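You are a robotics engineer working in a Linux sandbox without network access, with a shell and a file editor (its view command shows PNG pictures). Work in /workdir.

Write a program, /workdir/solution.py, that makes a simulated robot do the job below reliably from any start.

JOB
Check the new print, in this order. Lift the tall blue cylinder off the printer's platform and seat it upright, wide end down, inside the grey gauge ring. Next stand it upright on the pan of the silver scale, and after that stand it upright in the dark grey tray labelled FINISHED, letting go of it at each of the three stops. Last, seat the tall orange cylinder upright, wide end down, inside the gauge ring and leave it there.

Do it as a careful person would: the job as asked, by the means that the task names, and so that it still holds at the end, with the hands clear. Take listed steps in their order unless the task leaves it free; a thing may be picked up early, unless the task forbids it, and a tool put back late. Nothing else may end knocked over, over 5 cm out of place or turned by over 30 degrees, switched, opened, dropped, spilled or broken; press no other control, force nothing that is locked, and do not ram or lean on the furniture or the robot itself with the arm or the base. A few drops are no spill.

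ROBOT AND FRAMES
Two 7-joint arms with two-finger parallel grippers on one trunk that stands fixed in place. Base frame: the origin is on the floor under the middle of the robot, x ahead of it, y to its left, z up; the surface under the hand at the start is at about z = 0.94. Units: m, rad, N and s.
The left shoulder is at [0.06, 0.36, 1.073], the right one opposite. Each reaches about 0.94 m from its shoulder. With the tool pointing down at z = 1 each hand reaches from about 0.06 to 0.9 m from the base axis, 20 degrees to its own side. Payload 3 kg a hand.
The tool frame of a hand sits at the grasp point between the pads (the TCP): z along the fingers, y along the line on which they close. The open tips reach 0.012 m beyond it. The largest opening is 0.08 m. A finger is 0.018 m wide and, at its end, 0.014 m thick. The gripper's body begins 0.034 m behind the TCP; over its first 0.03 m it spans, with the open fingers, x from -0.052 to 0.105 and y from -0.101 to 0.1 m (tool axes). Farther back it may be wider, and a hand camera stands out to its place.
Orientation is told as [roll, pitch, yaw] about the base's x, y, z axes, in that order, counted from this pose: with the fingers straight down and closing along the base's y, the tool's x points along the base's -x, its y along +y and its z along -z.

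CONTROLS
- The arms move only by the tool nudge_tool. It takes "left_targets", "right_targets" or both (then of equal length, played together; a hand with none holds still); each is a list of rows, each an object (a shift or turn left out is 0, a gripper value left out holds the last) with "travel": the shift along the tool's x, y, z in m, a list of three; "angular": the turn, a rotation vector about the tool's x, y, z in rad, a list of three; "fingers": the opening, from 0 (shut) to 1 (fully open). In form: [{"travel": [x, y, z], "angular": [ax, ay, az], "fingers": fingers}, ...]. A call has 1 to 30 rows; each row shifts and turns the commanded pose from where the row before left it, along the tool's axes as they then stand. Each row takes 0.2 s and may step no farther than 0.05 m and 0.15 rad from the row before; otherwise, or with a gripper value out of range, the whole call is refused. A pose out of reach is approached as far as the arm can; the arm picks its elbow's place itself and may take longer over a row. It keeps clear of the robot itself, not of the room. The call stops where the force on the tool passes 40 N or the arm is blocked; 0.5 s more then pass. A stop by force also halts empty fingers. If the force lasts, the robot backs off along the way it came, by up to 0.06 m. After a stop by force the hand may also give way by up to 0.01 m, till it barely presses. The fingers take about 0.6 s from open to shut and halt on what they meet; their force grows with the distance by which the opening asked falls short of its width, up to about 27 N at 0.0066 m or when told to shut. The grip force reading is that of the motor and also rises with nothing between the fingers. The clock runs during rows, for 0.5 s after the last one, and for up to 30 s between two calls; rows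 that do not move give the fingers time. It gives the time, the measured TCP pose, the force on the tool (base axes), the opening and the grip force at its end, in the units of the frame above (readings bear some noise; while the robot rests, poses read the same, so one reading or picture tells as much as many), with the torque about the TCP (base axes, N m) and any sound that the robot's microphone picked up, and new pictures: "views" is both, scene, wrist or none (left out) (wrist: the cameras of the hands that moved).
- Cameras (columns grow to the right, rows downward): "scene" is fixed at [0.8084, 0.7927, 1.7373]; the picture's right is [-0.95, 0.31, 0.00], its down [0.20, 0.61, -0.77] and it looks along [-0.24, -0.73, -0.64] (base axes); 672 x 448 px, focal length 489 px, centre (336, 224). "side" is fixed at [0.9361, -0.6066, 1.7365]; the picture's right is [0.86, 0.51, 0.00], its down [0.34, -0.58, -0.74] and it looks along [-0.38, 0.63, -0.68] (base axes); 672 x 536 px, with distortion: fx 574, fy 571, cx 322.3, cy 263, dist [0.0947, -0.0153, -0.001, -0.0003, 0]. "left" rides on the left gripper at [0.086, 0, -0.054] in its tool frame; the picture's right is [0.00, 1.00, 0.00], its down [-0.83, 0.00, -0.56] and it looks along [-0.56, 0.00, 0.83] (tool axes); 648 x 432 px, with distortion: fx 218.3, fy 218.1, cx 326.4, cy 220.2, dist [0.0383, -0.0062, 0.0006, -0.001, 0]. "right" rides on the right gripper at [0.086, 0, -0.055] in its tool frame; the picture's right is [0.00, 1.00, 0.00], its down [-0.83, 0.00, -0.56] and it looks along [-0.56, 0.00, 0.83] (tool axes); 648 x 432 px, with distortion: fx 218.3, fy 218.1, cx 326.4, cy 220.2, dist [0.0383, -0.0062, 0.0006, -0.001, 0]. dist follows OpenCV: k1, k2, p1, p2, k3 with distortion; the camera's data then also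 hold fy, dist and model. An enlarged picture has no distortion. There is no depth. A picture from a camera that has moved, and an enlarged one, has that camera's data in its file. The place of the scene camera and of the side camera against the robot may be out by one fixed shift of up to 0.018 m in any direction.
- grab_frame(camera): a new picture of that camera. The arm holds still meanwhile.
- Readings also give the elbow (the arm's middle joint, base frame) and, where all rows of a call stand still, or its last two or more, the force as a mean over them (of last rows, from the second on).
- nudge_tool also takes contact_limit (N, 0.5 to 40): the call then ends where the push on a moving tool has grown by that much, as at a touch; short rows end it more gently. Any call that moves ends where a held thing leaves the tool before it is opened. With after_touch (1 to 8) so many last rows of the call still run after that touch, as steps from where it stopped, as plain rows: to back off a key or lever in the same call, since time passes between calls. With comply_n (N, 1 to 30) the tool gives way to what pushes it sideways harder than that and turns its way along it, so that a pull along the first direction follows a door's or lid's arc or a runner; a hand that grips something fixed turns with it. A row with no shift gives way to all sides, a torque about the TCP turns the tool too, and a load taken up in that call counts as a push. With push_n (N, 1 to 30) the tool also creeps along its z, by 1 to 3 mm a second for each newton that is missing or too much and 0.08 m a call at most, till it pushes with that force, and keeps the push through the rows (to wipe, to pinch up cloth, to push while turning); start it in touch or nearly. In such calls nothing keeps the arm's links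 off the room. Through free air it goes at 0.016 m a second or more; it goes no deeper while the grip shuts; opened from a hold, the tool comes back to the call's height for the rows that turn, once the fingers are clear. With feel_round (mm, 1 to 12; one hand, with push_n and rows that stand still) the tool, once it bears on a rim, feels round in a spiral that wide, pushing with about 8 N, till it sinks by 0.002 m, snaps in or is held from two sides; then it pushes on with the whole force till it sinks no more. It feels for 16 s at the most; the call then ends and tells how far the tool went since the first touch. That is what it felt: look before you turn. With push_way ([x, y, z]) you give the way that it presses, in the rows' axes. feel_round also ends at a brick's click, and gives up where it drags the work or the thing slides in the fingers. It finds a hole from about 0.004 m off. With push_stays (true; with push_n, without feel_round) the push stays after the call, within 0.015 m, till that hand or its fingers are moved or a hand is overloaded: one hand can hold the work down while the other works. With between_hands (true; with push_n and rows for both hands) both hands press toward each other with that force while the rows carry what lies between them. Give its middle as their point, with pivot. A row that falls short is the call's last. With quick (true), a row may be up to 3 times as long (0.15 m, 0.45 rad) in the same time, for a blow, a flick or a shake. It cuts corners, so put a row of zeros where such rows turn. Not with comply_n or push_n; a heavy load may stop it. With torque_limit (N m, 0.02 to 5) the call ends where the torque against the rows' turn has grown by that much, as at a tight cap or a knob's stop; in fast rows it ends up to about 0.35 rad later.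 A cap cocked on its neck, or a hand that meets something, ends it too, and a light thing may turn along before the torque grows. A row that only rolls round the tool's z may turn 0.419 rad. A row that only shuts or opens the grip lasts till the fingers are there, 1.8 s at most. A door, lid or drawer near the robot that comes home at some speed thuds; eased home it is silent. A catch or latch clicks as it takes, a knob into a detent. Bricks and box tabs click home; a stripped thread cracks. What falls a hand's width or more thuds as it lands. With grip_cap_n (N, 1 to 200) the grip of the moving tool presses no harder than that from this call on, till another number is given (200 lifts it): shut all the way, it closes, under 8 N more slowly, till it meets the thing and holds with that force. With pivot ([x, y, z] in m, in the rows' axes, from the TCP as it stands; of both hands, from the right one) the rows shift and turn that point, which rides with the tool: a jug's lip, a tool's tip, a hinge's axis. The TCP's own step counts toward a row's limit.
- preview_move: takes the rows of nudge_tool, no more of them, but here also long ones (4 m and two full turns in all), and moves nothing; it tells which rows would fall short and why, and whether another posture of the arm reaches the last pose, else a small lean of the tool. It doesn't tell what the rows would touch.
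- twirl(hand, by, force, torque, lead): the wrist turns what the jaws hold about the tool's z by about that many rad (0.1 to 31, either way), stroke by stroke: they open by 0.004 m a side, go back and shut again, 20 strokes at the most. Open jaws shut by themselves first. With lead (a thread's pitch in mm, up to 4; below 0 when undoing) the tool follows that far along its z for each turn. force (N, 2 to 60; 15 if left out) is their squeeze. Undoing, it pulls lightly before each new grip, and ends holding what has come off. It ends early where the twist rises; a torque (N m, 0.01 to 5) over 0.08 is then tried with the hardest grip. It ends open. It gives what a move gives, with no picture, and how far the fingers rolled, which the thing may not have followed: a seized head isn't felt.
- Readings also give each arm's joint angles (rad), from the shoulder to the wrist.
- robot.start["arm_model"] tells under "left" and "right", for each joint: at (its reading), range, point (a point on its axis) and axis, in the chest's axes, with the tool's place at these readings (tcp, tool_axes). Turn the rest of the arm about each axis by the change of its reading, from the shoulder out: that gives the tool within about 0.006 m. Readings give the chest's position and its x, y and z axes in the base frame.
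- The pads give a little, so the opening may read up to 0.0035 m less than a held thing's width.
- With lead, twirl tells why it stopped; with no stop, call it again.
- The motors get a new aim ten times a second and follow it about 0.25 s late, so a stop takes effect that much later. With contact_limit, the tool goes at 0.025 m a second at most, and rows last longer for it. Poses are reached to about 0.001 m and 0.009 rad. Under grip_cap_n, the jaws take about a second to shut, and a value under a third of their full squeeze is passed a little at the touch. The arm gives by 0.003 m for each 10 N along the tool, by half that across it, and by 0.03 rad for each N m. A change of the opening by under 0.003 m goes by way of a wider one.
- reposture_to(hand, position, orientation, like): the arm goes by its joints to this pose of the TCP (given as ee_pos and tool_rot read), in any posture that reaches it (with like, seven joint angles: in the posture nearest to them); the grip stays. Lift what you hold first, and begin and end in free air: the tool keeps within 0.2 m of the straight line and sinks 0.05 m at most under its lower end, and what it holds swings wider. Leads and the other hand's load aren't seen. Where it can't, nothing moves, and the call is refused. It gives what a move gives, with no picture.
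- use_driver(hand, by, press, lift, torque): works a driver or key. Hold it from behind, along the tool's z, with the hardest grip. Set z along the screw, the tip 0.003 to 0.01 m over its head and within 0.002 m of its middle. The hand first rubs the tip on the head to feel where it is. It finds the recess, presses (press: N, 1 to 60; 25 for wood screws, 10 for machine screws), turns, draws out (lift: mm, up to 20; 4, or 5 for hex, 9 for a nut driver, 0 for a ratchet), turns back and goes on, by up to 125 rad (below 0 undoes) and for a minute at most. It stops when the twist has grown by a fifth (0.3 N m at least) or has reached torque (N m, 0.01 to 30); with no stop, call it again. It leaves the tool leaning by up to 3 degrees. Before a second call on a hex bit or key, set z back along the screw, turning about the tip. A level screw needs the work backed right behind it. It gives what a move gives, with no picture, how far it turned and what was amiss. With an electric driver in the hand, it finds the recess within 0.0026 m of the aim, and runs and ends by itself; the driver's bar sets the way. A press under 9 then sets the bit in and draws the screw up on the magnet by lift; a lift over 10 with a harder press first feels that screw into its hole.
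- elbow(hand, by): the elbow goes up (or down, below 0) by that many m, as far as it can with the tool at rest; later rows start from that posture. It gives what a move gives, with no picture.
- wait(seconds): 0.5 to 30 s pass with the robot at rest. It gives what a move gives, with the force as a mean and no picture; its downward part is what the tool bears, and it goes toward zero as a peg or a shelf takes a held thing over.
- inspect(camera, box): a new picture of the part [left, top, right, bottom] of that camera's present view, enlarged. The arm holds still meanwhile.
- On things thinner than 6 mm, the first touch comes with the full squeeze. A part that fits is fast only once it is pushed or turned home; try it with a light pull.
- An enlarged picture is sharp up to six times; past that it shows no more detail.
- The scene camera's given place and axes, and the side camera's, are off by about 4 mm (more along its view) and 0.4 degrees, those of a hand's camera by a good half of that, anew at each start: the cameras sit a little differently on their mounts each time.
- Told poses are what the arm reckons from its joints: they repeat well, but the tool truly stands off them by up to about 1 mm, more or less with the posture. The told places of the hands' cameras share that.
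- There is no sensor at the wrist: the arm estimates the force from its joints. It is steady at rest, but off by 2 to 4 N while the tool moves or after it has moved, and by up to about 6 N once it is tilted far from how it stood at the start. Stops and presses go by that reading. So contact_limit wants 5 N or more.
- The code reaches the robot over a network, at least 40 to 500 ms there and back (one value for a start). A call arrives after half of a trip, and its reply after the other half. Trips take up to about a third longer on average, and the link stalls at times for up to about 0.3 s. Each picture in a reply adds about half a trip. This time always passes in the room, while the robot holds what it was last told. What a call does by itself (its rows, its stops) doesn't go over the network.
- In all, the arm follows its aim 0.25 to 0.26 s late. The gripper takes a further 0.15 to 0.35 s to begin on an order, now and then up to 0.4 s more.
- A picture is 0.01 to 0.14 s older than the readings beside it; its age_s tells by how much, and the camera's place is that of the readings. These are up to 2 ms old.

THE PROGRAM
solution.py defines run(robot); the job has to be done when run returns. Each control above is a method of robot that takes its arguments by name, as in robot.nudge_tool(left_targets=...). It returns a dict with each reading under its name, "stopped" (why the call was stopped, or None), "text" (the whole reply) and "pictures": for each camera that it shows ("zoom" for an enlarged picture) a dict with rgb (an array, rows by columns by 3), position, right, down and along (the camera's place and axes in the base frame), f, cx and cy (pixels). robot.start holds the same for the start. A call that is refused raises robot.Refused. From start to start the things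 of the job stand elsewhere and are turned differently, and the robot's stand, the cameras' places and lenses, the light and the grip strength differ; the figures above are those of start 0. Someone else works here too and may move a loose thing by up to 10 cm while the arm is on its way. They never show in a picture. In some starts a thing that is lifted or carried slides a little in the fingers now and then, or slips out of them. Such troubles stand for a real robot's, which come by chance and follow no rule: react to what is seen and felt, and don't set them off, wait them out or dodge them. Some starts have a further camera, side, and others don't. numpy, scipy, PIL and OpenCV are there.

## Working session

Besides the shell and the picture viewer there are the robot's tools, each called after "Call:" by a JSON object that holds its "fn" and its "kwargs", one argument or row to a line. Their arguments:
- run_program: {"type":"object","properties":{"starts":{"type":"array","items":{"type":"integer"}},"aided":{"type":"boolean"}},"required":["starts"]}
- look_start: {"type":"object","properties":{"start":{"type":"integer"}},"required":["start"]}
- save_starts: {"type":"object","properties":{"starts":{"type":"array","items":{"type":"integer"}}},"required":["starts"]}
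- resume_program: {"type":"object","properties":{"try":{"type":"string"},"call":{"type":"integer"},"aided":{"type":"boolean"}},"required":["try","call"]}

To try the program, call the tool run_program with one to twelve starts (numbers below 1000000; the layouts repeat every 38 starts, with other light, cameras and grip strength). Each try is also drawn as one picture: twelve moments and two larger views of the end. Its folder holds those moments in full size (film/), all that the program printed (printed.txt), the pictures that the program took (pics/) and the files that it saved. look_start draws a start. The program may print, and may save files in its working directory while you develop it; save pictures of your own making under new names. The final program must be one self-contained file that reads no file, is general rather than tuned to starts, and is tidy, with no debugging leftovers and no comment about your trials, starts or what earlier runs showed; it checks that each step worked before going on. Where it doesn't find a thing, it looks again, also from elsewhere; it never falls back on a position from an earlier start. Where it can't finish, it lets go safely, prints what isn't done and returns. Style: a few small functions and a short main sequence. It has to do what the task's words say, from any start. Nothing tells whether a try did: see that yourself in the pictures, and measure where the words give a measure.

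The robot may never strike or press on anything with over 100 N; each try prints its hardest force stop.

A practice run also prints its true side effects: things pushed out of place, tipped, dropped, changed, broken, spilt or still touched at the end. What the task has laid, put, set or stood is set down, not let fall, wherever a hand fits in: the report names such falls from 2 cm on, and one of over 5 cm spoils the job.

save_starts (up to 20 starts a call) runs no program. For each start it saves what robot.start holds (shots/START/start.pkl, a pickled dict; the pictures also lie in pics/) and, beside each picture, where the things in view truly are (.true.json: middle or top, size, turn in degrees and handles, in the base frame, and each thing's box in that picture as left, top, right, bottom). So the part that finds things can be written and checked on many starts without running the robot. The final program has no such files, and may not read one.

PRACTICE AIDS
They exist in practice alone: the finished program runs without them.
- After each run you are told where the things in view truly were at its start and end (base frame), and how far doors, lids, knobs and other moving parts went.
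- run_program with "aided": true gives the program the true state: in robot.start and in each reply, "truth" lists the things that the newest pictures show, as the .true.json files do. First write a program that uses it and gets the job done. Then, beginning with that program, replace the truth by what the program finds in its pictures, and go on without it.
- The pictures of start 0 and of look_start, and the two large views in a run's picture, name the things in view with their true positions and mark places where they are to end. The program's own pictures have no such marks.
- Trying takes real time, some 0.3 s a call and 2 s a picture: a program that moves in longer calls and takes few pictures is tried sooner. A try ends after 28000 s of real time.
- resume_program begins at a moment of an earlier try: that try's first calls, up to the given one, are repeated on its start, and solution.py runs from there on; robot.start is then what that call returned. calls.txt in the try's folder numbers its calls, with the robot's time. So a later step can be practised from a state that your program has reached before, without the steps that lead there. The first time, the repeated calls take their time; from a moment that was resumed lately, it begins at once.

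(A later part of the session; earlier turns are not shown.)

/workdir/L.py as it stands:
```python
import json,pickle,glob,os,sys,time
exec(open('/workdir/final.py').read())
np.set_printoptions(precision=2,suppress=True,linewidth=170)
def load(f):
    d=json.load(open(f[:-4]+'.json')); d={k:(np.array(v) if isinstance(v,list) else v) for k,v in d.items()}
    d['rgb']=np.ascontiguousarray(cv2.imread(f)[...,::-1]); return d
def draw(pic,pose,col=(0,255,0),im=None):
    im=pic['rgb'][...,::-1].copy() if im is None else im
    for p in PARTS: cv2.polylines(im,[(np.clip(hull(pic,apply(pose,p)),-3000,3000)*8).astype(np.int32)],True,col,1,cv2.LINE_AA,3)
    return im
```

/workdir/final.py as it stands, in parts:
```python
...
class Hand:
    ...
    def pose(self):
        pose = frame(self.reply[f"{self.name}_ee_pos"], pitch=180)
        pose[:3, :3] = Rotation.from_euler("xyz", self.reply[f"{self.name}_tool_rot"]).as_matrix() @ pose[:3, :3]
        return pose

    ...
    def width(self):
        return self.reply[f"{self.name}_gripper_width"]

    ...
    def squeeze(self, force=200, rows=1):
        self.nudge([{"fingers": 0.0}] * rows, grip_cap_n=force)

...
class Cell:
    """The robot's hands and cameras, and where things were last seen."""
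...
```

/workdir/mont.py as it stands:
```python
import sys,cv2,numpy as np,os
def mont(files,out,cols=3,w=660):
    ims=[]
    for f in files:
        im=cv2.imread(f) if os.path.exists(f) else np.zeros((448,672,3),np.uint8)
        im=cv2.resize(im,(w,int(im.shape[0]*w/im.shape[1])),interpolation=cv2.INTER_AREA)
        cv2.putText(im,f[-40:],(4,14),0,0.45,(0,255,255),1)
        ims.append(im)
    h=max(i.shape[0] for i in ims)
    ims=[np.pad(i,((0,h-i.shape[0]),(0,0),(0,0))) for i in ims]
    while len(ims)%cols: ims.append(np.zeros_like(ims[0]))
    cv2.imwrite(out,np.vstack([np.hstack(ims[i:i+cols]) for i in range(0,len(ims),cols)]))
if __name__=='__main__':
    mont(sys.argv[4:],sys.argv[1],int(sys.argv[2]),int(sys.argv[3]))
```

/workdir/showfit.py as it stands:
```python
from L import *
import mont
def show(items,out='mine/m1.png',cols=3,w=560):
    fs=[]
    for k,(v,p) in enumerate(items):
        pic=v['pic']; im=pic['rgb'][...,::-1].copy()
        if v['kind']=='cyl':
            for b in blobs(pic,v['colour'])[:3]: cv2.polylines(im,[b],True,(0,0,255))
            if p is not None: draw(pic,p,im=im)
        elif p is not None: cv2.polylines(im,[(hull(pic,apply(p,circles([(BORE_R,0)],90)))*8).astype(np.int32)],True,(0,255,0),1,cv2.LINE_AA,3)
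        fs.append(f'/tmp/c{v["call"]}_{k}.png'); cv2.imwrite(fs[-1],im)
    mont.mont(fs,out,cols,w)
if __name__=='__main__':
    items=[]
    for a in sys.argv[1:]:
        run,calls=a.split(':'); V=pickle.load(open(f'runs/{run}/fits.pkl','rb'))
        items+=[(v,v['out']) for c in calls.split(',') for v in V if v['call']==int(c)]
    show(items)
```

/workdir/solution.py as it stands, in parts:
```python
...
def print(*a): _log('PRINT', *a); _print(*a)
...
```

Call:
{"fn": "run_program", "kwargs": {
  "starts": [22,23,24,25,26,27],
  "aided": true
}}

```text
start 22: the program ran to its end; ended at 72 s after 49 calls; force stops 0; side effects: blue cylinder tipped; blue cylinder was dropped, not set down; picture: runs/024_start22/film.png
truly, at the start (base frame, m): cylinder middle [0.96, -0.267, 1.113], turned 90.0 degrees; gauge ring top [0.63, -0.08, 0.946], turned 90.0 degrees; bench scale pan top [0.512, -0.25, 0.958], turned 90.0 degrees; finished tray top [0.624, 0.182, 0.944], turned -99.0 degrees; cylinder middle [0.468, 0.283, 1.009], turned -19.0 degrees; bench scale middle [0.53, -0.25, 0.949], turned 90.0 degrees; bench scale tare button middle [0.616, -0.195, 0.959], slid to -0.0 (shut 0.0, open 0.002); finished tray middle [0.624, 0.182, 0.957], turned -99.0 degrees; gauge ring middle [0.63, -0.08, 0.952], turned 90.0 degrees; cube with shifted layers middle [0.781, 0.227, 0.952], turned 136.0 degrees; glue stick cap middle [0.89, 0.235, 1.022], turned -100.0 degrees; glue stick middle [0.89, 0.235, 0.982], turned -100.0 degrees
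truly, at the end (base frame, m): cylinder middle [0.798, -0.303, 0.964], turned 163.0 degrees; gauge ring top [0.63, -0.08, 0.946], turned 90.0 degrees; bench scale pan top [0.512, -0.25, 0.958], turned 90.0 degrees; finished tray top [0.624, 0.182, 0.944], turned -99.0 degrees; cylinder middle [0.468, 0.283, 1.009], turned -19.0 degrees
truly, parts that move: bench scale tare button slides from 0 (shut) to 2 (open) mm: -0 at the start, -0 to -0 on the way, -0 at the end; print head slides from -5 (shut) to 125 (open) mm: -0 at the start, -0 to -0 on the way, -0 at the end; upright cable chain slides from -2 (shut) to 168 (open) mm: 0 at the start, 0 to 0 on the way, 0 at the end; print platform slides from 0 (shut) to 160 (open) mm: 0 at the start, 0 to 0 on the way, 0 at the end; printer gantry slides from 0 (shut) to 168 (open) mm: 0 at the start, 0 to 0.1 on the way, 0.1 at the end; printer stop key slides from 0 (shut) to 3 (open) mm: -0 at the start, -0 to -0 on the way, -0 at the end; printer heat key slides from 0 (shut) to 3 (open) mm: -0 at the start, -0 to -0 on the way, -0 at the end; printer park key slides from 0 (shut) to 3 (open) mm: -0 at the start, -0 to -0 on the way, -0 at the end
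Setback: injected drop.
Setback: no hand can bring the blue cylinder to the ring.
Setback: no hand can bring the blue cylinder to the ring.
Setback: no hand can bring the blue cylinder to the ring.
Setback: no hand can bring the blue cylinder to the ring.
Setback: no hand can bring the blue cylinder to the ring.
Setback: no hand can bring the blue cylinder to the ring.
Setback: no hand can bring the blue cylinder to the ring.
Setback: no hand can bring the blue cylinder to the ring.
Setback: no hand can bring the blue cylinder to the ring.
Not done: the blue cylinder to the ring.
Not done: the blue cylinder to the scale.
Not done: the blue cylinder to the tray.
Not done: the orange cylinder to the ring.

start 23: the program ran to its end; ended at 167 s after 79 calls; force stops 0; side effects: blue cylinder tipped; blue cylinder was dropped, not set down; cylinder was let fall 10 cm into its place; picture: runs/024_start23/film.png
truly, at the start (base frame, m): cylinder middle [0.86, -0.267, 1.113], turned 90.0 degrees; gauge ring top [0.53, -0.08, 0.946], turned 90.0 degrees; bench scale pan top [0.412, -0.25, 0.958], turned 90.0 degrees; finished tray top [0.503, 0.225, 0.944], turned -21.0 degrees; cylinder middle [0.396, 0.023, 1.009], turned -100.0 degrees; finished tray middle [0.503, 0.225, 0.957], turned -21.0 degrees; cube with shifted layers middle [0.681, 0.227, 0.952], turned 136.0 degrees; gauge ring middle [0.53, -0.08, 0.952], turned 90.0 degrees; glue stick cap middle [0.79, 0.235, 1.022], turned -100.0 degrees; filament feed lever middle [0.935, -0.246, 1.361], turned to -0.0 degrees (shut 0.0, open 60.0); bench scale tare button middle [0.516, -0.195, 0.959], slid to -0.0 (shut 0.0, open 0.002); end of the filament strand middle [0.935, -0.213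, 1.38], turned 90.0 degrees; bench scale middle [0.43, -0.25, 0.949], turned 90.0 degrees; glue stick middle [0.79, 0.235, 0.982], turned -100.0 degrees; print head middle [0.954, -0.223, 1.289], slid to -0.0 (shut -0.005, open 0.125)
truly, at the end (base frame, m): cylinder middle [0.502, -0.042, 0.98], turned 43.0 degrees; gauge ring top [0.539, -0.079, 0.946], turned 89.0 degrees; bench scale pan top [0.412, -0.25, 0.958], turned 90.0 degrees; finished tray top [0.503, 0.225, 0.944], turned -21.0 degrees; cylinder middle [0.396, 0.023, 1.009], turned -100.0 degrees; cone middle [0.533, 0.585, 0.971], turned 136.0 degrees
truly, parts that move: filament feed lever turns from 0 (shut) to 60 (open) degrees: -0 at the start, -0 to -0 on the way, -0 at the end; bench scale tare button slides from 0 (shut) to 2 (open) mm: -0 at the start, -0 to -0 on the way, -0 at the end; print head slides from -5 (shut) to 125 (open) mm: -0 at the start, -0 to -0 on the way, -0 at the end; print platform slides from 0 (shut) to 160 (open) mm: 0 at the start, 0 to 0 on the way, 0 at the end; upright cable chain slides from -2 (shut) to 168 (open) mm: 0 at the start, 0 to 0.1 on the way, 0.1 at the end; printer gantry slides from 0 (shut) to 168 (open) mm: 0 at the start, 0 to 0.1 on the way, 0.1 at the end; printer stop key slides from 0 (shut) to 3 (open) mm: -0 at the start, -0 to -0 on the way, -0 at the end; printer heat key slides from 0 (shut) to 3 (open) mm: -0 at the start, -0 to -0 on the way, -0 at the end
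Setback: injected drop.
Setback: no hand can bring the blue cylinder to the scale.
Setback: no hand can bring the blue cylinder to the scale.
Setback: no hand can bring the blue cylinder to the scale.
Setback: no hand can bring the blue cylinder to the scale.
Setback: no hand can bring the blue cylinder to the scale.
Setback: no hand can bring the blue cylinder to the scale.
Setback: no hand can bring the blue cylinder to the scale.
Setback: no hand can bring the blue cylinder to the scale.
Setback: no hand can bring the blue cylinder to the scale.
Not done: the blue cylinder to the scale.
Not done: the blue cylinder to the tray.
Not done: the orange cylinder to the ring.

start 24: the program ran to its end; ended at 521 s after 223 calls; force stops 0; side effects: none; picture: runs/024_start24/film.png
truly, at the start (base frame, m): cylinder middle [0.81, -0.217, 1.113], turned 90.0 degrees; gauge ring top [0.48, -0.03, 0.946], turned 90.0 degrees; bench scale pan top [0.362, -0.2, 0.958], turned 90.0 degrees; finished tray top [0.503, 0.249, 0.944], turned 84.0 degrees; cylinder middle [0.341, 0.23, 1.009], turned -21.0 degrees; end of the filament strand middle [0.885, -0.163, 1.38], turned 90.0 degrees; print head middle [0.904, -0.173, 1.289], slid to -0.0 (shut -0.005, open 0.125); print platform middle [0.81, -0.218, 1.036], slid to 0.0 (shut 0.0, open 0.16); upright cable chain middle [0.879, -0.094, 1.155], slid to 0.0 (shut -0.002, open 0.168); bench scale tare button middle [0.466, -0.145, 0.959], slid to -0.0 (shut 0.0, open 0.002); printer stop key middle [0.831, -0.038, 1.112], slid to -0.0 (shut 0.0, open 0.003); printer gantry middle [0.959, -0.206, 1.282], slid to 0.0 (shut 0.0, open 0.168); printer heat key middle [0.831, -0.043, 1.078], slid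 to -0.0 (shut 0.0, open 0.003); bench scale middle [0.38, -0.2, 0.949], turned 90.0 degrees; printer print key middle [0.831, 0.014, 1.112], slid to -0.0 (shut 0.0, open 0.003); printer park key middle [0.831, -0.012, 1.078], slid to -0.0 (shut 0.0, open 0.003)
truly, at the end (base frame, m): cylinder middle [0.505, 0.247, 1.013], turned -70.0 degrees; gauge ring top [0.49, -0.031, 0.946], turned 90.0 degrees; bench scale pan top [0.362, -0.2, 0.958], turned 90.0 degrees; finished tray top [0.503, 0.249, 0.944], turned 84.0 degrees; cylinder middle [0.49, -0.031, 1.015], turned -38.0 degrees; cone middle [0.483, 0.635, 0.971], turned 136.0 degrees; gear middle [0.545, 0.635, 0.952], turned 162.0 degrees
truly, parts that move: print head slides from -5 (shut) to 125 (open) mm: -0 at the start, -0 to -0 on the way, -0 at the end; print platform slides from 0 (shut) to 160 (open) mm: 0 at the start, 0 to 0 on the way, 0 at the end; upright cable chain slides from -2 (shut) to 168 (open) mm: 0 at the start, 0 to 0.1 on the way, 0.1 at the end; bench scale tare button slides from 0 (shut) to 2 (open) mm: -0 at the start, -0 to -0 on the way, -0 at the end; printer stop key slides from 0 (shut) to 3 (open) mm: -0 at the start, -0 to -0 on the way, -0 at the end; printer gantry slides from 0 (shut) to 168 (open) mm: 0 at the start, 0 to 0.1 on the way, 0.1 at the end; printer heat key slides from 0 (shut) to 3 (open) mm: -0 at the start, -0 to -0 on the way, -0 at the end; printer print key slides from 0 (shut) to 3 (open) mm: -0 at the start, -0 to -0 on the way, -0 at the end
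Setback: injected drop.
Setback: the fallen blue cylinder had to be moved into the open first.
Setback: injected drop.
Setback: the fallen blue cylinder had to be moved into the open first.

start 25: the program ran to its end; ended at 186 s after 114 calls; force stops 0; side effects: blue cylinder tipped; blue cylinder was dropped, not set down; picture: runs/024_start25/film.png
truly, at the start (base frame, m): cylinder middle [0.91, -0.267, 1.113], turned 90.0 degrees; gauge ring top [0.58, -0.08, 0.946], turned 90.0 degrees; bench scale pan top [0.462, -0.25, 0.958], turned 90.0 degrees; finished tray top [0.564, 0.255, 0.944], turned -61.0 degrees; cylinder middle [0.278, 0.104, 1.009], turned 89.0 degrees; finished tray middle [0.564, 0.255, 0.957], turned -61.0 degrees; bench scale tare button middle [0.566, -0.195, 0.959], slid to -0.0 (shut 0.0, open 0.002); bench scale middle [0.48, -0.25, 0.949], turned 90.0 degrees; cube with shifted layers middle [0.731, 0.227, 0.952], turned 136.0 degrees; gauge ring middle [0.58, -0.08, 0.952], turned 90.0 degrees; glue stick cap middle [0.84, 0.235, 1.022], turned -100.0 degrees; glue stick middle [0.84, 0.235, 0.982], turned -100.0 degrees
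truly, at the end (base frame, m): cylinder middle [0.354, 0.083, 0.964], turned 120.0 degrees; gauge ring top [0.599, -0.067, 0.946], turned 90.0 degrees; bench scale pan top [0.462, -0.25, 0.958], turned 90.0 degrees; finished tray top [0.564, 0.255, 0.944], turned -61.0 degrees; cylinder middle [0.274, 0.115, 1.009], turned 88.0 degrees; cone middle [0.583, 0.585, 0.971], turned 136.0 degrees
truly, parts that move: bench scale tare button slides from 0 (shut) to 2 (open) mm: -0 at the start, -0 to -0 on the way, -0 at the end; print head slides from -5 (shut) to 125 (open) mm: -0 at the start, -0 to -0 on the way, -0 at the end; filament feed lever turns from 0 (shut) to 60 (open) degrees: -0 at the start, -0 to -0 on the way, -0 at the end; upright cable chain slides from -2 (shut) to 168 (open) mm: 0 at the start, 0 to 0 on the way, 0 at the end; print platform slides from 0 (shut) to 160 (open) mm: 0 at the start, 0 to 0 on the way, 0 at the end; printer gantry slides from 0 (shut) to 168 (open) mm: 0 at the start, 0 to 0.1 on the way, 0.1 at the end; printer stop key slides from 0 (shut) to 3 (open) mm: -0 at the start, -0 to -0 on the way, -0 at the end; printer heat key slides from 0 (shut) to 3 (open) mm: -0 at the start, -0 to -0 on the way, -0 at the end
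Setback: the blue cylinder didn't come to rest on the ring.
Setback: the blue cylinder didn't come to rest on the ring.
Setback: injected drop.
Setback: no hand can bring the blue cylinder to the scale.
Setback: no hand can bring the blue cylinder to the scale.
Setback: no hand can bring the blue cylinder to the scale.
Setback: no hand can bring the blue cylinder to the scale.
Setback: no hand can bring the blue cylinder to the scale.
Setback: no hand can bring the blue cylinder to the scale.
Setback: no hand can bring the blue cylinder to the scale.
Setback: no hand can bring the blue cylinder to the scale.
Setback: no hand can bring the blue cylinder to the scale.
Not done: the blue cylinder to the scale.
Not done: the blue cylinder to the tray.
Not done: the orange cylinder to the ring.

start 26: the program ran to its end; ended at 506 s after 300 calls; force stops 0; side effects: none; picture: runs/024_start26/film.png
truly, at the start (base frame, m): cylinder middle [0.91, -0.167, 1.113], turned 90.0 degrees; gauge ring top [0.58, 0.02, 0.946], turned 90.0 degrees; bench scale pan top [0.462, -0.15, 0.958], turned 90.0 degrees; finished tray top [0.57, 0.269, 0.944], turned 11.0 degrees; cylinder middle [0.302, -0.008, 1.009], turned 118.0 degrees; finished tray middle [0.57, 0.269, 0.957], turned 11.0 degrees; cube with shifted layers middle [0.731, 0.327, 0.952], turned 136.0 degrees; glue stick cap middle [0.84, 0.335, 1.022], turned -100.0 degrees; bench scale middle [0.48, -0.15, 0.949], turned 90.0 degrees; bench scale tare button middle [0.566, -0.095, 0.959], slid to -0.0 (shut 0.0, open 0.002); gauge ring middle [0.58, 0.02, 0.952], turned 90.0 degrees; glue stick middle [0.84, 0.335, 0.982], turned -100.0 degrees
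truly, at the end (base frame, m): cylinder middle [0.576, 0.259, 1.013], turned 109.0 degrees; gauge ring top [0.59, 0.017, 0.946], turned 89.0 degrees; bench scale pan top [0.462, -0.15, 0.958], turned 90.0 degrees; finished tray top [0.57, 0.269, 0.944], turned 11.0 degrees; cylinder middle [0.59, 0.017, 1.015], turned 124.0 degrees
truly, parts that move: bench scale tare button slides from 0 (shut) to 2 (open) mm: -0 at the start, -0 to -0 on the way, -0 at the end; print head slides from -5 (shut) to 125 (open) mm: -0 at the start, -0 to -0 on the way, -0 at the end; print platform slides from 0 (shut) to 160 (open) mm: 0 at the start, 0 to 0.7 on the way, 0.5 at the end; upright cable chain slides from -2 (shut) to 168 (open) mm: 0 at the start, 0 to 0.2 on the way, 0.2 at the end; printer gantry slides from 0 (shut) to 168 (open) mm: 0 at the start, 0 to 0.1 on the way, 0.1 at the end; printer stop key slides from 0 (shut) to 3 (open) mm: -0 at the start, -0 to -0 on the way, -0 at the end; printer heat key slides from 0 (shut) to 3 (open) mm: -0 at the start, -0 to -0 on the way, -0 at the end; printer park key slides from 0 (shut) to 3 (open) mm: -0 at the start, -0 to -0 on the way, -0 at the end
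Setback: injected drop.
Setback: the fallen blue cylinder had to be moved into the open first.
Setback: can't see how the blue cylinder is held.
Setback: the blue cylinder slipped out of the fingers.
Setback: can't see how the blue cylinder is held.
Setback: can't see how the blue cylinder is held.
Setback: can't see how the blue cylinder is held.
Setback: the blue cylinder slipped out of the fingers.
Setback: injected drop.

start 27: the program ran to its end; ended at 411 s after 198 calls; force stops 0; side effects: blue cylinder tipped; blue cylinder was dropped, not set down; picture: runs/024_start27/film.png
truly, at the start (base frame, m): cylinder middle [0.91, -0.267, 1.113], turned 90.0 degrees; gauge ring top [0.58, -0.08, 0.946], turned 90.0 degrees; bench scale pan top [0.462, -0.25, 0.958], turned 90.0 degrees; finished tray top [0.577, 0.124, 0.944], turned -2.0 degrees; cylinder middle [0.394, 0.225, 1.009], turned -72.0 degrees; finished tray middle [0.577, 0.124, 0.957], turned -2.0 degrees; bench scale tare button middle [0.566, -0.195, 0.959], slid to -0.0 (shut 0.0, open 0.002); bench scale middle [0.48, -0.25, 0.949], turned 90.0 degrees; gauge ring middle [0.58, -0.08, 0.952], turned 90.0 degrees; cube with shifted layers middle [0.731, 0.227, 0.952], turned 136.0 degrees
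truly, at the end (base frame, m): cylinder middle [0.861, -0.035, 0.964], turned -133.0 degrees; gauge ring top [0.59, -0.066, 0.946], turned 90.0 degrees; bench scale pan top [0.462, -0.25, 0.958], turned 90.0 degrees; finished tray top [0.577, 0.124, 0.944], turned -2.0 degrees; cylinder middle [0.394, 0.225, 1.009], turned -72.0 degrees; cone middle [0.583, 0.585, 0.971], turned 136.0 degrees
truly, parts that move: bench scale tare button slides from 0 (shut) to 2 (open) mm: -0 at the start, -0 to -0 on the way, -0 at the end; print head slides from -5 (shut) to 125 (open) mm: -0 at the start, -0 to -0 on the way, -0 at the end; upright cable chain slides from -2 (shut) to 168 (open) mm: 0 at the start, 0 to 0.1 on the way, 0.1 at the end; print platform slides from 0 (shut) to 160 (open) mm: 0 at the start, 0 to 0 on the way, 0 at the end; printer gantry slides from 0 (shut) to 168 (open) mm: 0 at the start, 0 to 0.1 on the way, 0.1 at the end; printer stop key slides from 0 (shut) to 3 (open) mm: -0 at the start, -0 to -0 on the way, -0 at the end; printer heat key slides from 0 (shut) to 3 (open) mm: -0 at the start, -0 to -0 on the way, -0 at the end; printer park key slides from 0 (shut) to 3 (open) mm: -0 at the start, -0 to -0 on the way, -0 at the end
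Setback: injected drop.
Setback: the fallen blue cylinder had to be moved into the open first.
Setback: the blue cylinder didn't come to rest on the ring.
Setback: injected drop.
Setback: no hand can bring the blue cylinder to the scale.
Setback: no hand can bring the blue cylinder to the scale.
Setback: no hand can bring the blue cylinder to the scale.
Setback: no hand can bring the blue cylinder to the scale.
Setback: no hand can bring the blue cylinder to the scale.
Setback: no hand can bring the blue cylinder to the scale.
Setback: no hand can bring the blue cylinder to the scale.
Setback: no hand can bring the blue cylinder to the scale.
Setback: no hand can bring the blue cylinder to the scale.
Not done: the blue cylinder to the scale.
Not done: the blue cylinder to the tray.
Not done: the orange cylinder to the ring.
```

```bash
cd /workdir && for s in 22 23 25 27; do echo == $s; grep -A4 INJECT runs/024_start$s/log.txt | tail -6 | cut -c1-260; done; echo; sed -n 1,45p runs/024_start25/log.txt | grep -v "look" | cut -c1-200; echo; grep -n -B8 -A3 "can't see how" runs/024_start26/log.txt | head -70 | cut -c1-200; python3 - <<'E'
import cv2,glob,numpy as np
ims=[]
for s in (22,23,25,27):
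    im=cv2.imread(f'/workdir/runs/024_start{s}/film.png'); ims.append(im[600:1000,20:620])
cv2.imwrite('/workdir/mine/m1.png',np.vstack([np.hstack(ims[:2]),np.hstack(ims[2:])]))
E
```

```text
== 22
[19 37s] INJECT drop blue ring (670.2,-143.7,1139.1) dir 2
[20 39s] PRINT Setback: injected drop.
[25 44s] look right blue:(829.3,-239.5,971.3) lean98 err(2.8,1.5,-2.5) truetilt 97 ring:(627.5,-82.5,964.0) err(-2.5,-2.5,0.0) orange:NONE 1.9s
[25 44s] PRINT Setback: no hand can bring the blue cylinder to the ring.
[28 44s] look right blue:(829.5,-239.0,970.8) lean98 err(3.3,1.8,-3.3) truetilt 97 ring:(627.5,-82.5,964.0) err(-2.5,-2.5,0.0) orange:NONE 2.2s
== 23
[49 106s] INJECT drop blue scale (527.3,-92.5,1121.9) dir 217
[50 109s] PRINT Setback: injected drop.
[55 114s] look right blue:(549.7,-95.3,979.4) lean90 err(-0.7,-4.2,-1.0) truetilt 90 scale:(430.0,-257.5,958.0) err(0.0,-7.5,0.0) orange:(395.4,20.7,938.1) err(-0.2,-1.8,-1.9)  3.9s
[55 114s] PRINT Setback: no hand can bring the blue cylinder to the scale.
[58 114s] look right blue:(549.8,-95.0,978.8) lean90 err(-0.6,-3.9,-1.5) truetilt 90 scale:(427.5,-257.5,958.0) err(-2.5,-7.5,0.0) orange:(395.4,21.0,937.7) err(-0.1,-1.2,-2.3)  3.6s
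== 25
[68 114s] INJECT drop blue scale (571.0,-115.7,1122.1) dir 89
[69 116s] PRINT Setback: injected drop.
[73 121s] look right blue:NONE scale:(482.5,-255.0,958.0) err(2.5,-5.9,0.0) orange:NONE 3.1s
[76 121s] look left blue:(289.6,57.8,965.9) lean96 err(-0.6,0.1,-5.4) truetilt 97 scale:NONE orange:(272.7,114.8,936.6) err(-1.1,-0.2,-3.4)  4.0s
[76 121s] PRINT Setback: no hand can bring the blue cylinder to the scale.
== 27
--
[119 238s] INJECT drop blue scale (531.4,-171.8,1122.2) dir 172
[120 241s] PRINT Setback: injected drop.
[124 246s] look right blue:NONE scale:(480.0,-250.0,958.0) err(-0.0,-0.0,0.0) orange:NONE 2.3s
[126 246s] look left blue:NONE scale:NONE orange:(395.2,224.8,941.2) err(1.2,-0.1,1.2)  3.1s
[130 256s] look right blue:(917.6,-77.1,974.2) lean97 err(0.9,-2.4,1.5) truetilt 97 scale:(480.0,-252.5,958.0) err(-0.0,-2.5,0.0) orange:(396.4,224.6,938.1) err(2.2,-0.1,-1.9)  3.1s

[7 5s] PLAN blue ring right tilt 45 yaw 6 0.3s
[15 28s]   move right (913.3,-268.8,1154.7) F (2.8,-1.7,-1.8) w 0.08  
[16 30s]   move right (913.4,-268.6,1153.8) F (2.5,-1.1,-1.6) w 0.032  
[22 36s] ring (586.9,-80.7,960.5)err(6.9,-0.7,-3.5)
[25 39s] hold tcp in cyl (-0.9,3.0,112.3) tilt 45.3 lean 0.5 err(4.6,-1.1,-2.9) 
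[26 43s]   move right (600.3,-70.6,1084.9) F (0.4,-2.0,-1.7) w 0.032  
[27 48s]   move right (588.8,-75.3,1073.3) F (3.6,-1.2,-2.0) w 0.032 STOP 20 (right hand): touch; the commanded pose now lies on the row's line, as far along a 
[28 50s] PRINT Setback: the blue cylinder didn't come to rest on the ring.
[33 51s] ring (591.4,-75.9,960.8)err(5.4,1.1,-3.2)
[36 56s] hold tcp in cyl (-1.1,2.5,112.4) tilt 45.2 lean 0.4 err(4.6,-0.9,-3.0) 
[37 60s]   move right (605.6,-66.0,1085.5) F (1.9,-0.8,-1.4) w 0.032  
[38 64s]   move right (592.7,-70.6,1073.6) F (1.8,-0.9,-1.5) w 0.032 STOP 21 (right hand): touch; the commanded pose now lies on the row's line, as far along a 
[39 66s] PRINT Setback: the blue cylinder didn't come to rest on the ring.
[43 68s] ring (598.5,-71.9,960.5)err(6.5,0.1,-3.5)
[46 71s] hold tcp in cyl (-0.0,3.4,112.3) tilt 45.2 lean 0.2 err(4.3,0.1,-2.3) 
[47 74s]   move right (610.4,-59.4,1084.9) F (1.3,-0.4,-1.2) w 0.032  
[48 80s]   move right (600.5,-65.7,1055.7) F (2.4,-1.2,-0.4) w 0.032 STOP 27 (right hand): touch; the commanded pose now lies on the row's line, as far along a 
[48 80s] set_down foot (602.0,-68.6,943.4) yaw 38 clear 0.214
[57 89s] PLAN blue scale right tilt 0 yaw 28 0.4s
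[64 108s]   move right (601.1,-68.9,1055.3) F (0.9,-1.4,1.6) w 0.0798  
[65 109s]   move right (601.1,-68.9,1055.4) F (1.0,-1.1,1.4) w 0.032  
[68 114s] INJECT drop blue scale (571.0,-115.7,1122.1) dir 89
[69 116s] PRINT Setback: injected drop.
[76 121s] PRINT Setback: no hand can bring the blue cylinder to the scale.
[80 121s] PRINT Setback: no hand can bring the blue cylinder to the scale.
[85 121s] PRINT Setback: no hand can bring the blue cylinder to the scale.

20-[49 82s] PLAN blue ring left tilt 0 yaw 6 0.1s
21-[53 90s] look left blue:(431.9,144.0,977.9) lean97 err(4.5,-0.6,5.8) truetilt 97 orange:(304.5,-9.0,947.0) err(2.4,-0.9,7.0)  2.6s
22-[56 94s] look left blue:(430.7,143.9,979.3) lean98 err(3.3,-0.6,6.0) truetilt 97 0.9s
23-[57 96s]   move left (323.7,148.1,1060.1) F (0.3,1.5,0.3) w 0.052  
24-[58 101s]   move left (320.3,148.2,963.9) F (-0.1,0.9,2.2) w 0.052  
25-[59 103s]   move left (320.3,148.2,963.9) F (0.4,1.1,1.8) w 0.0319  
26-[61 110s]   move left (319.7,148.3,1122.0) F (-0.6,1.6,0.8) w 0.0324  
27-[63 114s]   move left (319.6,148.3,1122.6) F (1.1,-1.0,-0.8) w 0.0319  
28:[68 114s] PRINT Setback: can't see how the blue cylinder is held.
29-[70 124s]   move left (320.2,140.3,1049.6) F (0.6,-0.4,-0.7) w 0.0319  
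30-[71 126s]   move left (321.1,138.8,1040.5) F (0.6,-0.2,-0.5) w 0.0319  
31-[72 128s]   move left (322.3,137.4,1026.8) F (1.0,0.6,-1.0) w 0.0319  
--
44-[102 164s] PLAN blue ring left tilt 0 yaw -4 0.1s
45-[106 172s] look left blue:(418.8,133.1,978.3) lean97 err(2.4,-1.5,6.1) truetilt 97 orange:(303.9,-9.8,946.6) err(1.8,-1.7,6.6)  2.1s
46-[109 175s] look left blue:(418.6,133.2,978.8) lean98 err(2.3,-1.3,5.6) truetilt 97 0.7s
47-[110 178s]   move left (311.0,138.2,1061.2) F (-0.3,1.3,0.0) w 0.052  
48-[111 182s]   move left (307.6,138.8,962.9) F (0.3,0.7,1.3) w 0.052  
49-[112 184s]   move left (307.6,138.8,963.0) F (0.7,0.2,1.3) w 0.0318  
50-[114 191s]   move left (307.7,139.5,1121.5) F (-0.6,1.8,-0.6) w 0.0323  
51-[116 196s]   move left (307.7,139.1,1120.8) F (1.3,0.6,-0.8) w 0.0319  
52:[121 196s] PRINT Setback: can't see how the blue cylinder is held.
53-[124 205s] look left ring:(585.0,20.0,964.0) err(5.0,0.0,0.0) orange:NONE 0.2s
54-[126 205s] ring (582.1,19.0,969.4)err(2.1,-1.0,5.4)
55:[132 207s] PRINT Setback: can't see how the blue cylinder is held.
56-[134 212s] look left ring:(580.0,12.5,964.0) err(0.0,-7.5,0.0) orange:NONE 0.2s
57-[136 212s] ring (580.4,18.5,970.7)err(0.4,-1.5,6.7)
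58:[142 214s] PRINT Setback: can't see how the blue cylinder is held.
59-[144 225s]   move left (460.4,18.4,1048.1) F (-1.0,2.6,0.9) w 0.0319  
60-[145 232s]   move left (461.1,17.7,976.0) F (-0.8,0.8,2.4) w 0.0319  
61-[146 234s]   move left (461.4,17.8,966.5) F (0.5,1.7,3.3) w 0.0319 STOP 6 (left hand): touch; the commanded pose now lies on the row's line, as far along as  
```

View /workdir/mine/m1.png

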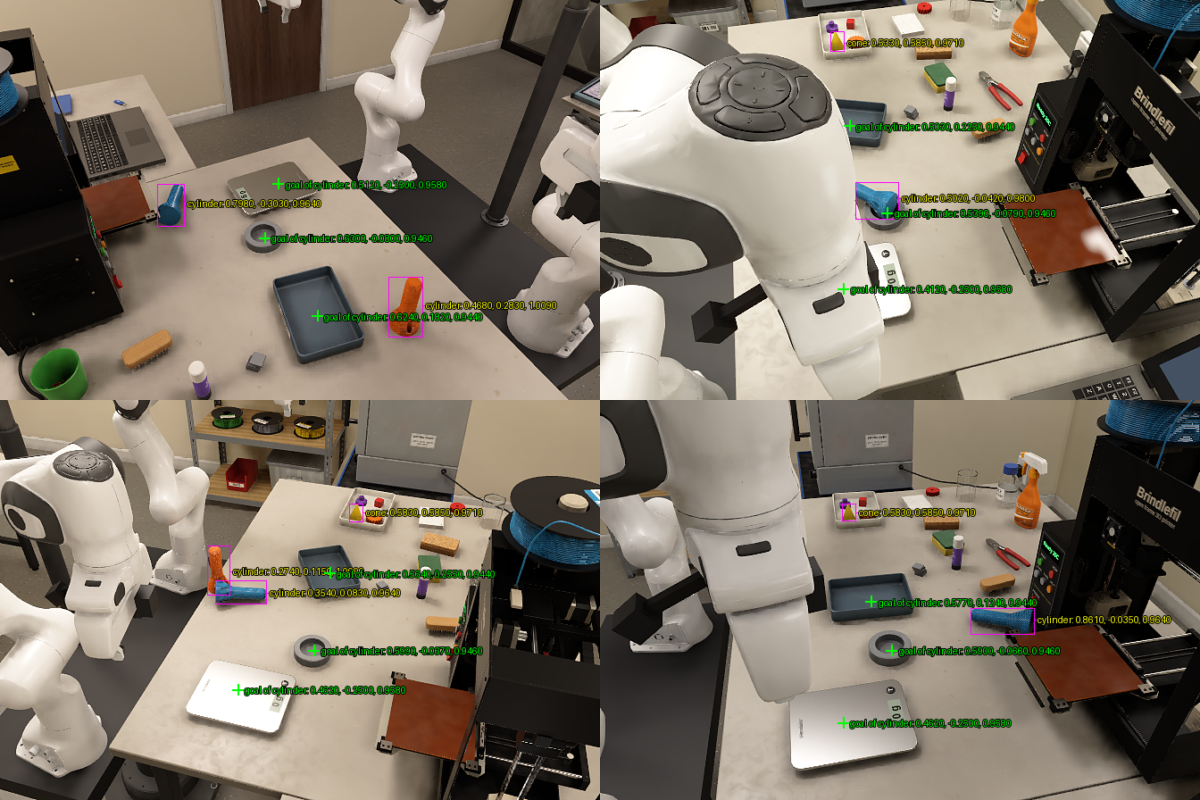

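```bash
cd /workdir && python3 showfit.py 024_start26:65,66,67,118,119,120; sed -n 29,44p runs/024_start26/log.txt | cut -c1-200;  sed -n 61,100p runs/024_start26/log.txt | grep -v look | cut -c1-160
```

```text
[70 124s]   move left (320.2,140.3,1049.6) F (0.6,-0.4,-0.7) w 0.0319  
[71 126s]   move left (321.1,138.8,1040.5) F (0.6,-0.2,-0.5) w 0.0319  
[72 128s]   move left (322.3,137.4,1026.8) F (1.0,0.6,-1.0) w 0.0319  
[78 134s] look right blue:NONE ring:(580.0,15.0,964.0) err(0.0,-5.0,0.0) orange:(303.1,-8.9,938.1) err(1.4,-0.9,-1.9)  1.8s
[81 134s] look left blue:(417.4,139.5,987.0) lean107 err(3.6,-4.8,3.3) truetilt 97 ring:(585.0,10.0,964.0) err(5.0,-10.0,0.0) orange:(303.2,-11.4,945.9) err(1.1,-3.4,5.9)  2.4s
[82 134s] PLAN blue ring left tilt 0 yaw 6 0.2s
[86 143s] look left blue:(419.4,133.7,978.4) lean97 err(3.0,-1.4,6.0) truetilt 97 orange:(304.0,-9.3,946.6) err(1.9,-1.2,6.6)  2.0s
[89 146s] look left blue:(418.9,133.6,978.8) lean98 err(2.6,-1.4,5.8) truetilt 97 0.9s
[90 149s]   move left (310.8,137.9,1060.9) F (-0.7,0.0,0.7) w 0.052  
[91 153s]   move left (307.4,139.2,963.4) F (-0.9,0.0,1.2) w 0.052  
[92 156s]   move left (307.4,139.1,963.8) F (-1.2,-0.2,1.1) w 0.0319  
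[93 158s]   move left (307.3,138.8,1008.7) F (-1.2,1.2,1.0) w 0.0 STOP 7 (left hand): the held thing left the tool; the commanded pose is now the measured o 
[93 158s] PRINT Setback: the blue cylinder slipped out of the fingers.
[98 164s] look right blue:NONE ring:(580.0,12.5,964.0) err(0.0,-7.5,0.0) orange:(303.2,-9.2,938.4) err(1.4,-1.1,-1.6)  1.9s
[101 164s] look left blue:(417.8,131.9,978.0) lean96 err(1.4,-1.8,6.2) truetilt 97 ring:(585.0,10.0,964.0) err(5.0,-10.0,0.0) orange:(303.0,-11.3,946.0) err(0.9,-3.2,6.0)  1.9s
[102 164s] PLAN blue ring left tilt 0 yaw -4 0.1s
[146 234s]   move left (461.4,17.8,966.5) F (0.5,1.7,3.3) w 0.0319 STOP 6 (left hand): touch; the commanded pose now lies on the row's line, as far along as  
[154 242s] PLAN blue ring left tilt 0 yaw -53 0.1s
[162 255s]   move left (462.1,16.0,1067.8) F (-0.2,1.5,0.8) w 0.052  
[163 260s]   move left (462.0,15.9,965.4) F (-0.5,1.7,1.2) w 0.052  
[164 261s]   move left (462.1,15.8,965.5) F (-1.1,1.6,0.8) w 0.0321  
[166 268s]   move left (462.5,15.6,1121.0) F (-0.3,0.9,-0.3) w 0.0324  
[168 273s]   move left (462.4,16.6,1121.3) F (-0.5,1.7,-0.2) w 0.0323  
[170 273s] hold tcp in cyl (1.5,-0.2,113.9) tilt 2.3 lean 45.8 err(-0.8,0.8,5.9) truetilt 45
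[175 279s] ring (583.4,18.4,969.5)err(3.4,-1.6,5.5)
[178 281s] hold tcp in cyl (0.9,-0.5,113.4) tilt 2.5 lean 0.4 err(1.7,-1.4,6.9) truetilt 1
[179 284s]   move left (602.4,13.7,1094.1) F (-1.2,1.4,0.4) w 0.0323  
[180 290s]   move left (589.2,15.8,1066.9) F (-0.6,1.0,2.0) w 0.0323 STOP 27 (left hand): touch; the commanded pose now lies on the row's line, as far along as 
[180 290s] set_down foot (588.8,17.1,953.5) yaw -14 clear 0.144
[189 300s] PLAN blue scale left tilt 0 yaw -33 0.4s
[196 318s]   move left (589.2,16.8,1064.9) F (-0.7,1.8,2.4) w 0.0798  
[197 319s]   move left (589.3,16.9,1064.6) F (-0.7,2.1,2.2) w 0.0323  
[203 328s] hold tcp in cyl (1.0,-0.1,112.5) tilt -0.3 lean 0.4 err(2.6,-1.2,5.6) truetilt 1
[204 332s]   move left (469.7,-153.4,1085.7) F (-0.4,1.6,-0.4) w 0.0323  
[205 334s]   move left (469.7,-153.6,1076.5) F (0.6,1.4,1.6) w 0.0323 STOP 7 (left hand): touch; the commanded pose now lies on the row's line, as far along as 
[205 334s] set_down foot (469.2,-153.4,964.0) yaw -52 clear 0.102
[214 345s] PLAN blue tray left tilt 10 yaw -51 0.4s
[221 365s]   move left (468.1,-152.2,1077.8) F (-1.0,1.6,0.9) w 0.08  
[222 366s]   move left (467.9,-152.4,1077.9) F (-0.7,1.8,1.1) w 0.0323  
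[223 368s]   move left (467.2,-153.1,1121.4) F (0.5,3.4,0.4) w 0.0145  
[223 368s] PRINT Setback: the blue cylinder slipped out of the fingers.
[230 376s] PLAN blue tray left tilt 10 yaw -51 0.4s
```

View /workdir/mine/m1.png

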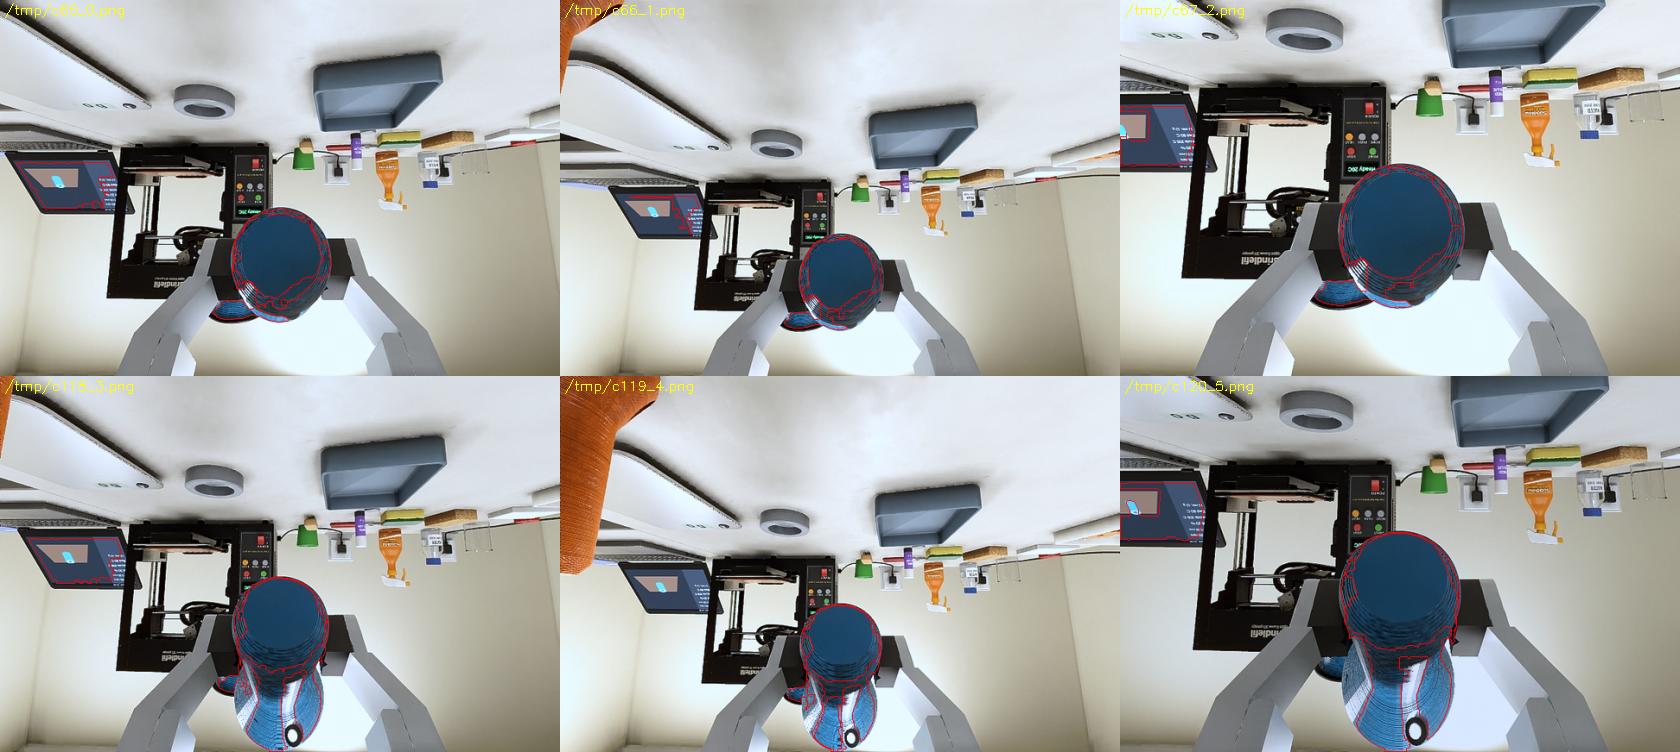

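```bash
cd /workdir && cat > dev/e8.py <<'E'

def run(robot):
    cell = Cell(robot)
    hand = next(h for h in cell.hands if 0.025 < h.width() < 0.04)
    def tell(tag):
        r = robot.grab_frame(camera=hand.name); r2 = robot.grab_frame(camera='scene')
        t = min((t for t in r['truth'] + r2['truth'] if t['name'] == 'cylinder'), key=lambda t: np.linalg.norm(hand.pose()[:3, 3] - t['centre']))
        print(tag, 'tilt', t['tilt'], 'dist', round(1e3 * np.linalg.norm(hand.pose()[:3, 3] - t['centre'])), 'w', hand.width(), 'grip', hand.reply[hand.name + '_grasp_force'])
    tell('start')
    for f in (2, 1.6, 1.3, 1):
        hand.squeeze(force=f, rows=10); tell(f)
    hand.squeeze(force=1, rows=20); tell('1 again')
    hand.squeeze(rows=3); tell('full')
E
cat > dev/nospy.py <<'E'

_run0 = run
def run(robot):
    class R:
        Refused = robot.Refused
        def __getattr__(s, k): return getattr(robot, k)
    r = R(); r.start = dict(robot.start)
    r.start['pictures'] = {c: robot.grab_frame(camera=c)['pictures'][c] for c in ('left', 'right', 'scene')}
    _run0(r)
E
cat final.py dev/e8.py dev/nospy.py > solution.py
for r in 024_start26 024_start24 023_start15 023_start20 023_start21 023_start16; do echo $r; grep -B2 "hold tcp.*lean [1-9][0-9]" runs/$r/log.txt | cut -c1-150; done
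```

```text
024_start26
[166 268s]   move left (462.5,15.6,1121.0) F (-0.3,0.9,-0.3) w 0.0324  
[168 273s]   move left (462.4,16.6,1121.3) F (-0.5,1.7,-0.2) w 0.0323  
[170 273s] hold tcp in cyl (1.5,-0.2,113.9) tilt 2.3 lean 45.8 err(-0.8,0.8,5.9) truetilt 45
024_start24
[67 162s]   move right (325.9,-19.6,1121.3) F (0.8,1.9,-1.6) w 0.0324  
[69 168s]   move right (326.3,-20.0,1121.1) F (-1.4,-1.1,-1.8) w 0.0321  
[71 168s] hold tcp in cyl (5.3,-1.2,117.4) tilt 1.2 lean 46.8 err(-2.0,-1.2,1.1) truetilt 47
--
[169 399s]   move right (337.2,-18.0,1121.4) F (0.2,-0.7,-2.8) w 0.0324  
[171 404s]   move right (337.6,-18.0,1121.4) F (-2.0,-1.4,-1.5) w 0.0321  
[173 404s] hold tcp in cyl (4.9,-1.2,119.9) tilt 11.0 lean 37.5 err(-2.2,-0.9,1.1) truetilt 37
023_start15
[65 118s]   move left (387.7,2.1,1122.8) F (0.0,0.7,-1.6) w 0.0324  
[67 120s]   move left (388.3,2.3,1123.2) F (0.6,-0.5,-1.9) w 0.0322  
[69 120s] hold tcp in cyl (-1.7,-2.5,113.3) tilt 41.7 lean 49.9 err(1.7,2.5,-0.6) truetilt 50
023_start20
[140 269s]   move right (285.9,-107.7,1122.8) F (0.3,0.1,-0.9) w 0.0324  
[142 274s]   move right (286.5,-108.0,1123.3) F (0.6,3.1,-0.3) w 0.032  
[144 274s] hold tcp in cyl (-9.0,1.0,113.8) tilt 25.0 lean 22.9 err(2.0,-0.4,-1.5) truetilt 23
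023_start21
[70 138s]   move right (485.1,88.5,1121.5) F (-0.7,0.0,-2.8) w 0.0323  
[72 142s]   move right (484.9,89.1,1121.6) F (-3.0,-1.3,-1.7) w 0.032  
[74 142s] hold tcp in cyl (6.5,-1.3,124.9) tilt 12.2 lean 35.8 err(0.4,1.7,-1.5) truetilt 35
--
[153 301s]   move left (349.3,68.1,1122.7) F (-0.6,-0.1,-0.4) w 0.0323  
[155 306s]   move left (349.3,67.7,1122.7) F (2.1,-0.3,-1.6) w 0.032  
[157 306s] hold tcp in cyl (-3.8,-0.2,117.7) tilt 6.1 lean 41.9 err(5.7,-4.5,-2.0) truetilt 41
023_start16
[55 105s]   move left (500.5,-79.4,1121.2) F (0.7,-0.5,-0.6) w 0.0324  
[57 107s]   move left (500.4,-79.3,1121.1) F (0.7,-0.2,-1.7) w 0.0321  
[59 107s] hold tcp in cyl (-1.1,-0.0,120.7) tilt 18.3 lean 26.1 err(1.0,-1.7,-1.8) truetilt 27
```

Call:
{"fn": "resume_program", "kwargs": {
  "try": "024_start26",
  "call": 60,
  "aided": true
}}

```text
start 26: the program ran to its end; ended at 127 s after 23 calls; force stops 0; side effects: blue cylinder is still touched; picture: runs/025_start26/film.png
truly, at the start (base frame, m): cylinder middle [0.91, -0.167, 1.113], turned 90.0 degrees; gauge ring top [0.58, 0.02, 0.946], turned 90.0 degrees; bench scale pan top [0.462, -0.15, 0.958], turned 90.0 degrees; finished tray top [0.57, 0.269, 0.944], turned 11.0 degrees; cylinder middle [0.302, -0.008, 1.009], turned 118.0 degrees; finished tray middle [0.57, 0.269, 0.957], turned 11.0 degrees; cube with shifted layers middle [0.731, 0.327, 0.952], turned 136.0 degrees; glue stick cap middle [0.84, 0.335, 1.022], turned -100.0 degrees; bench scale middle [0.48, -0.15, 0.949], turned 90.0 degrees; bench scale tare button middle [0.566, -0.095, 0.959], slid to -0.0 (shut 0.0, open 0.002); gauge ring middle [0.58, 0.02, 0.952], turned 90.0 degrees; glue stick middle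 [0.84, 0.335, 0.982], turned -100.0 degrees
truly, at the end (base frame, m): cylinder middle [0.336, 0.149, 1.074], turned 106.0 degrees; gauge ring top [0.58, 0.02, 0.946], turned 90.0 degrees; bench scale pan top [0.462, -0.15, 0.958], turned 90.0 degrees; finished tray top [0.57, 0.269, 0.944], turned 11.0 degrees; cylinder middle [0.302, -0.008, 1.009], turned 118.0 degrees; finished tray middle [0.57, 0.269, 0.957], turned 11.0 degrees; gauge ring middle [0.58, 0.02, 0.952], turned 90.0 degrees; bench scale middle [0.48, -0.15, 0.949], turned 90.0 degrees; bench scale tare button middle [0.566, -0.095, 0.959], slid to -0.0 (shut 0.0, open 0.002)
truly, parts that move: bench scale tare button slides from 0 (shut) to 2 (open) mm: -0 at the start, -0 to -0 on the way, -0 at the end; print head slides from -5 (shut) to 125 (open) mm: -0 at the start, -0 to -0 on the way, -0 at the end; print platform slides from 0 (shut) to 160 (open) mm: 0 at the start, 0 to 0.7 on the way, 0.5 at the end; upright cable chain slides from -2 (shut) to 168 (open) mm: 0 at the start, 0 to 0.2 on the way, 0.2 at the end; printer gantry slides from 0 (shut) to 168 (open) mm: 0 at the start, 0 to 0.1 on the way, 0.1 at the end; printer stop key slides from 0 (shut) to 3 (open) mm: -0 at the start, -0 to -0 on the way, -0 at the end; printer heat key slides from 0 (shut) to 3 (open) mm: -0 at the start, -0 to -0 on the way, -0 at the end; printer park key slides from 0 (shut) to 3 (open) mm: -0 at the start, -0 to -0 on the way, -0 at the end
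start tilt 97 dist 40 w 0.0319 grip 24.0
2 tilt 74 dist 42 w 0.0324 grip 3.2
1.6 tilt 35 dist 49 w 0.0324 grip 2.3
1.3 tilt 30 dist 50 w 0.0324 grip 2.4
1 tilt 27 dist 50 w 0.0324 grip 2.3
1 again tilt 25 dist 51 w 0.0324 grip 2.0
full tilt 25 dist 51 w 0.0321 grip 23.3
```

```bash
cd /workdir && sed -i 's/for f in (2, 1.6, 1.3, 1):/for f in (1, 1):/' dev/e8.py && cat final.py dev/e8.py dev/nospy.py > solution.py
```

```text
(no output)
```

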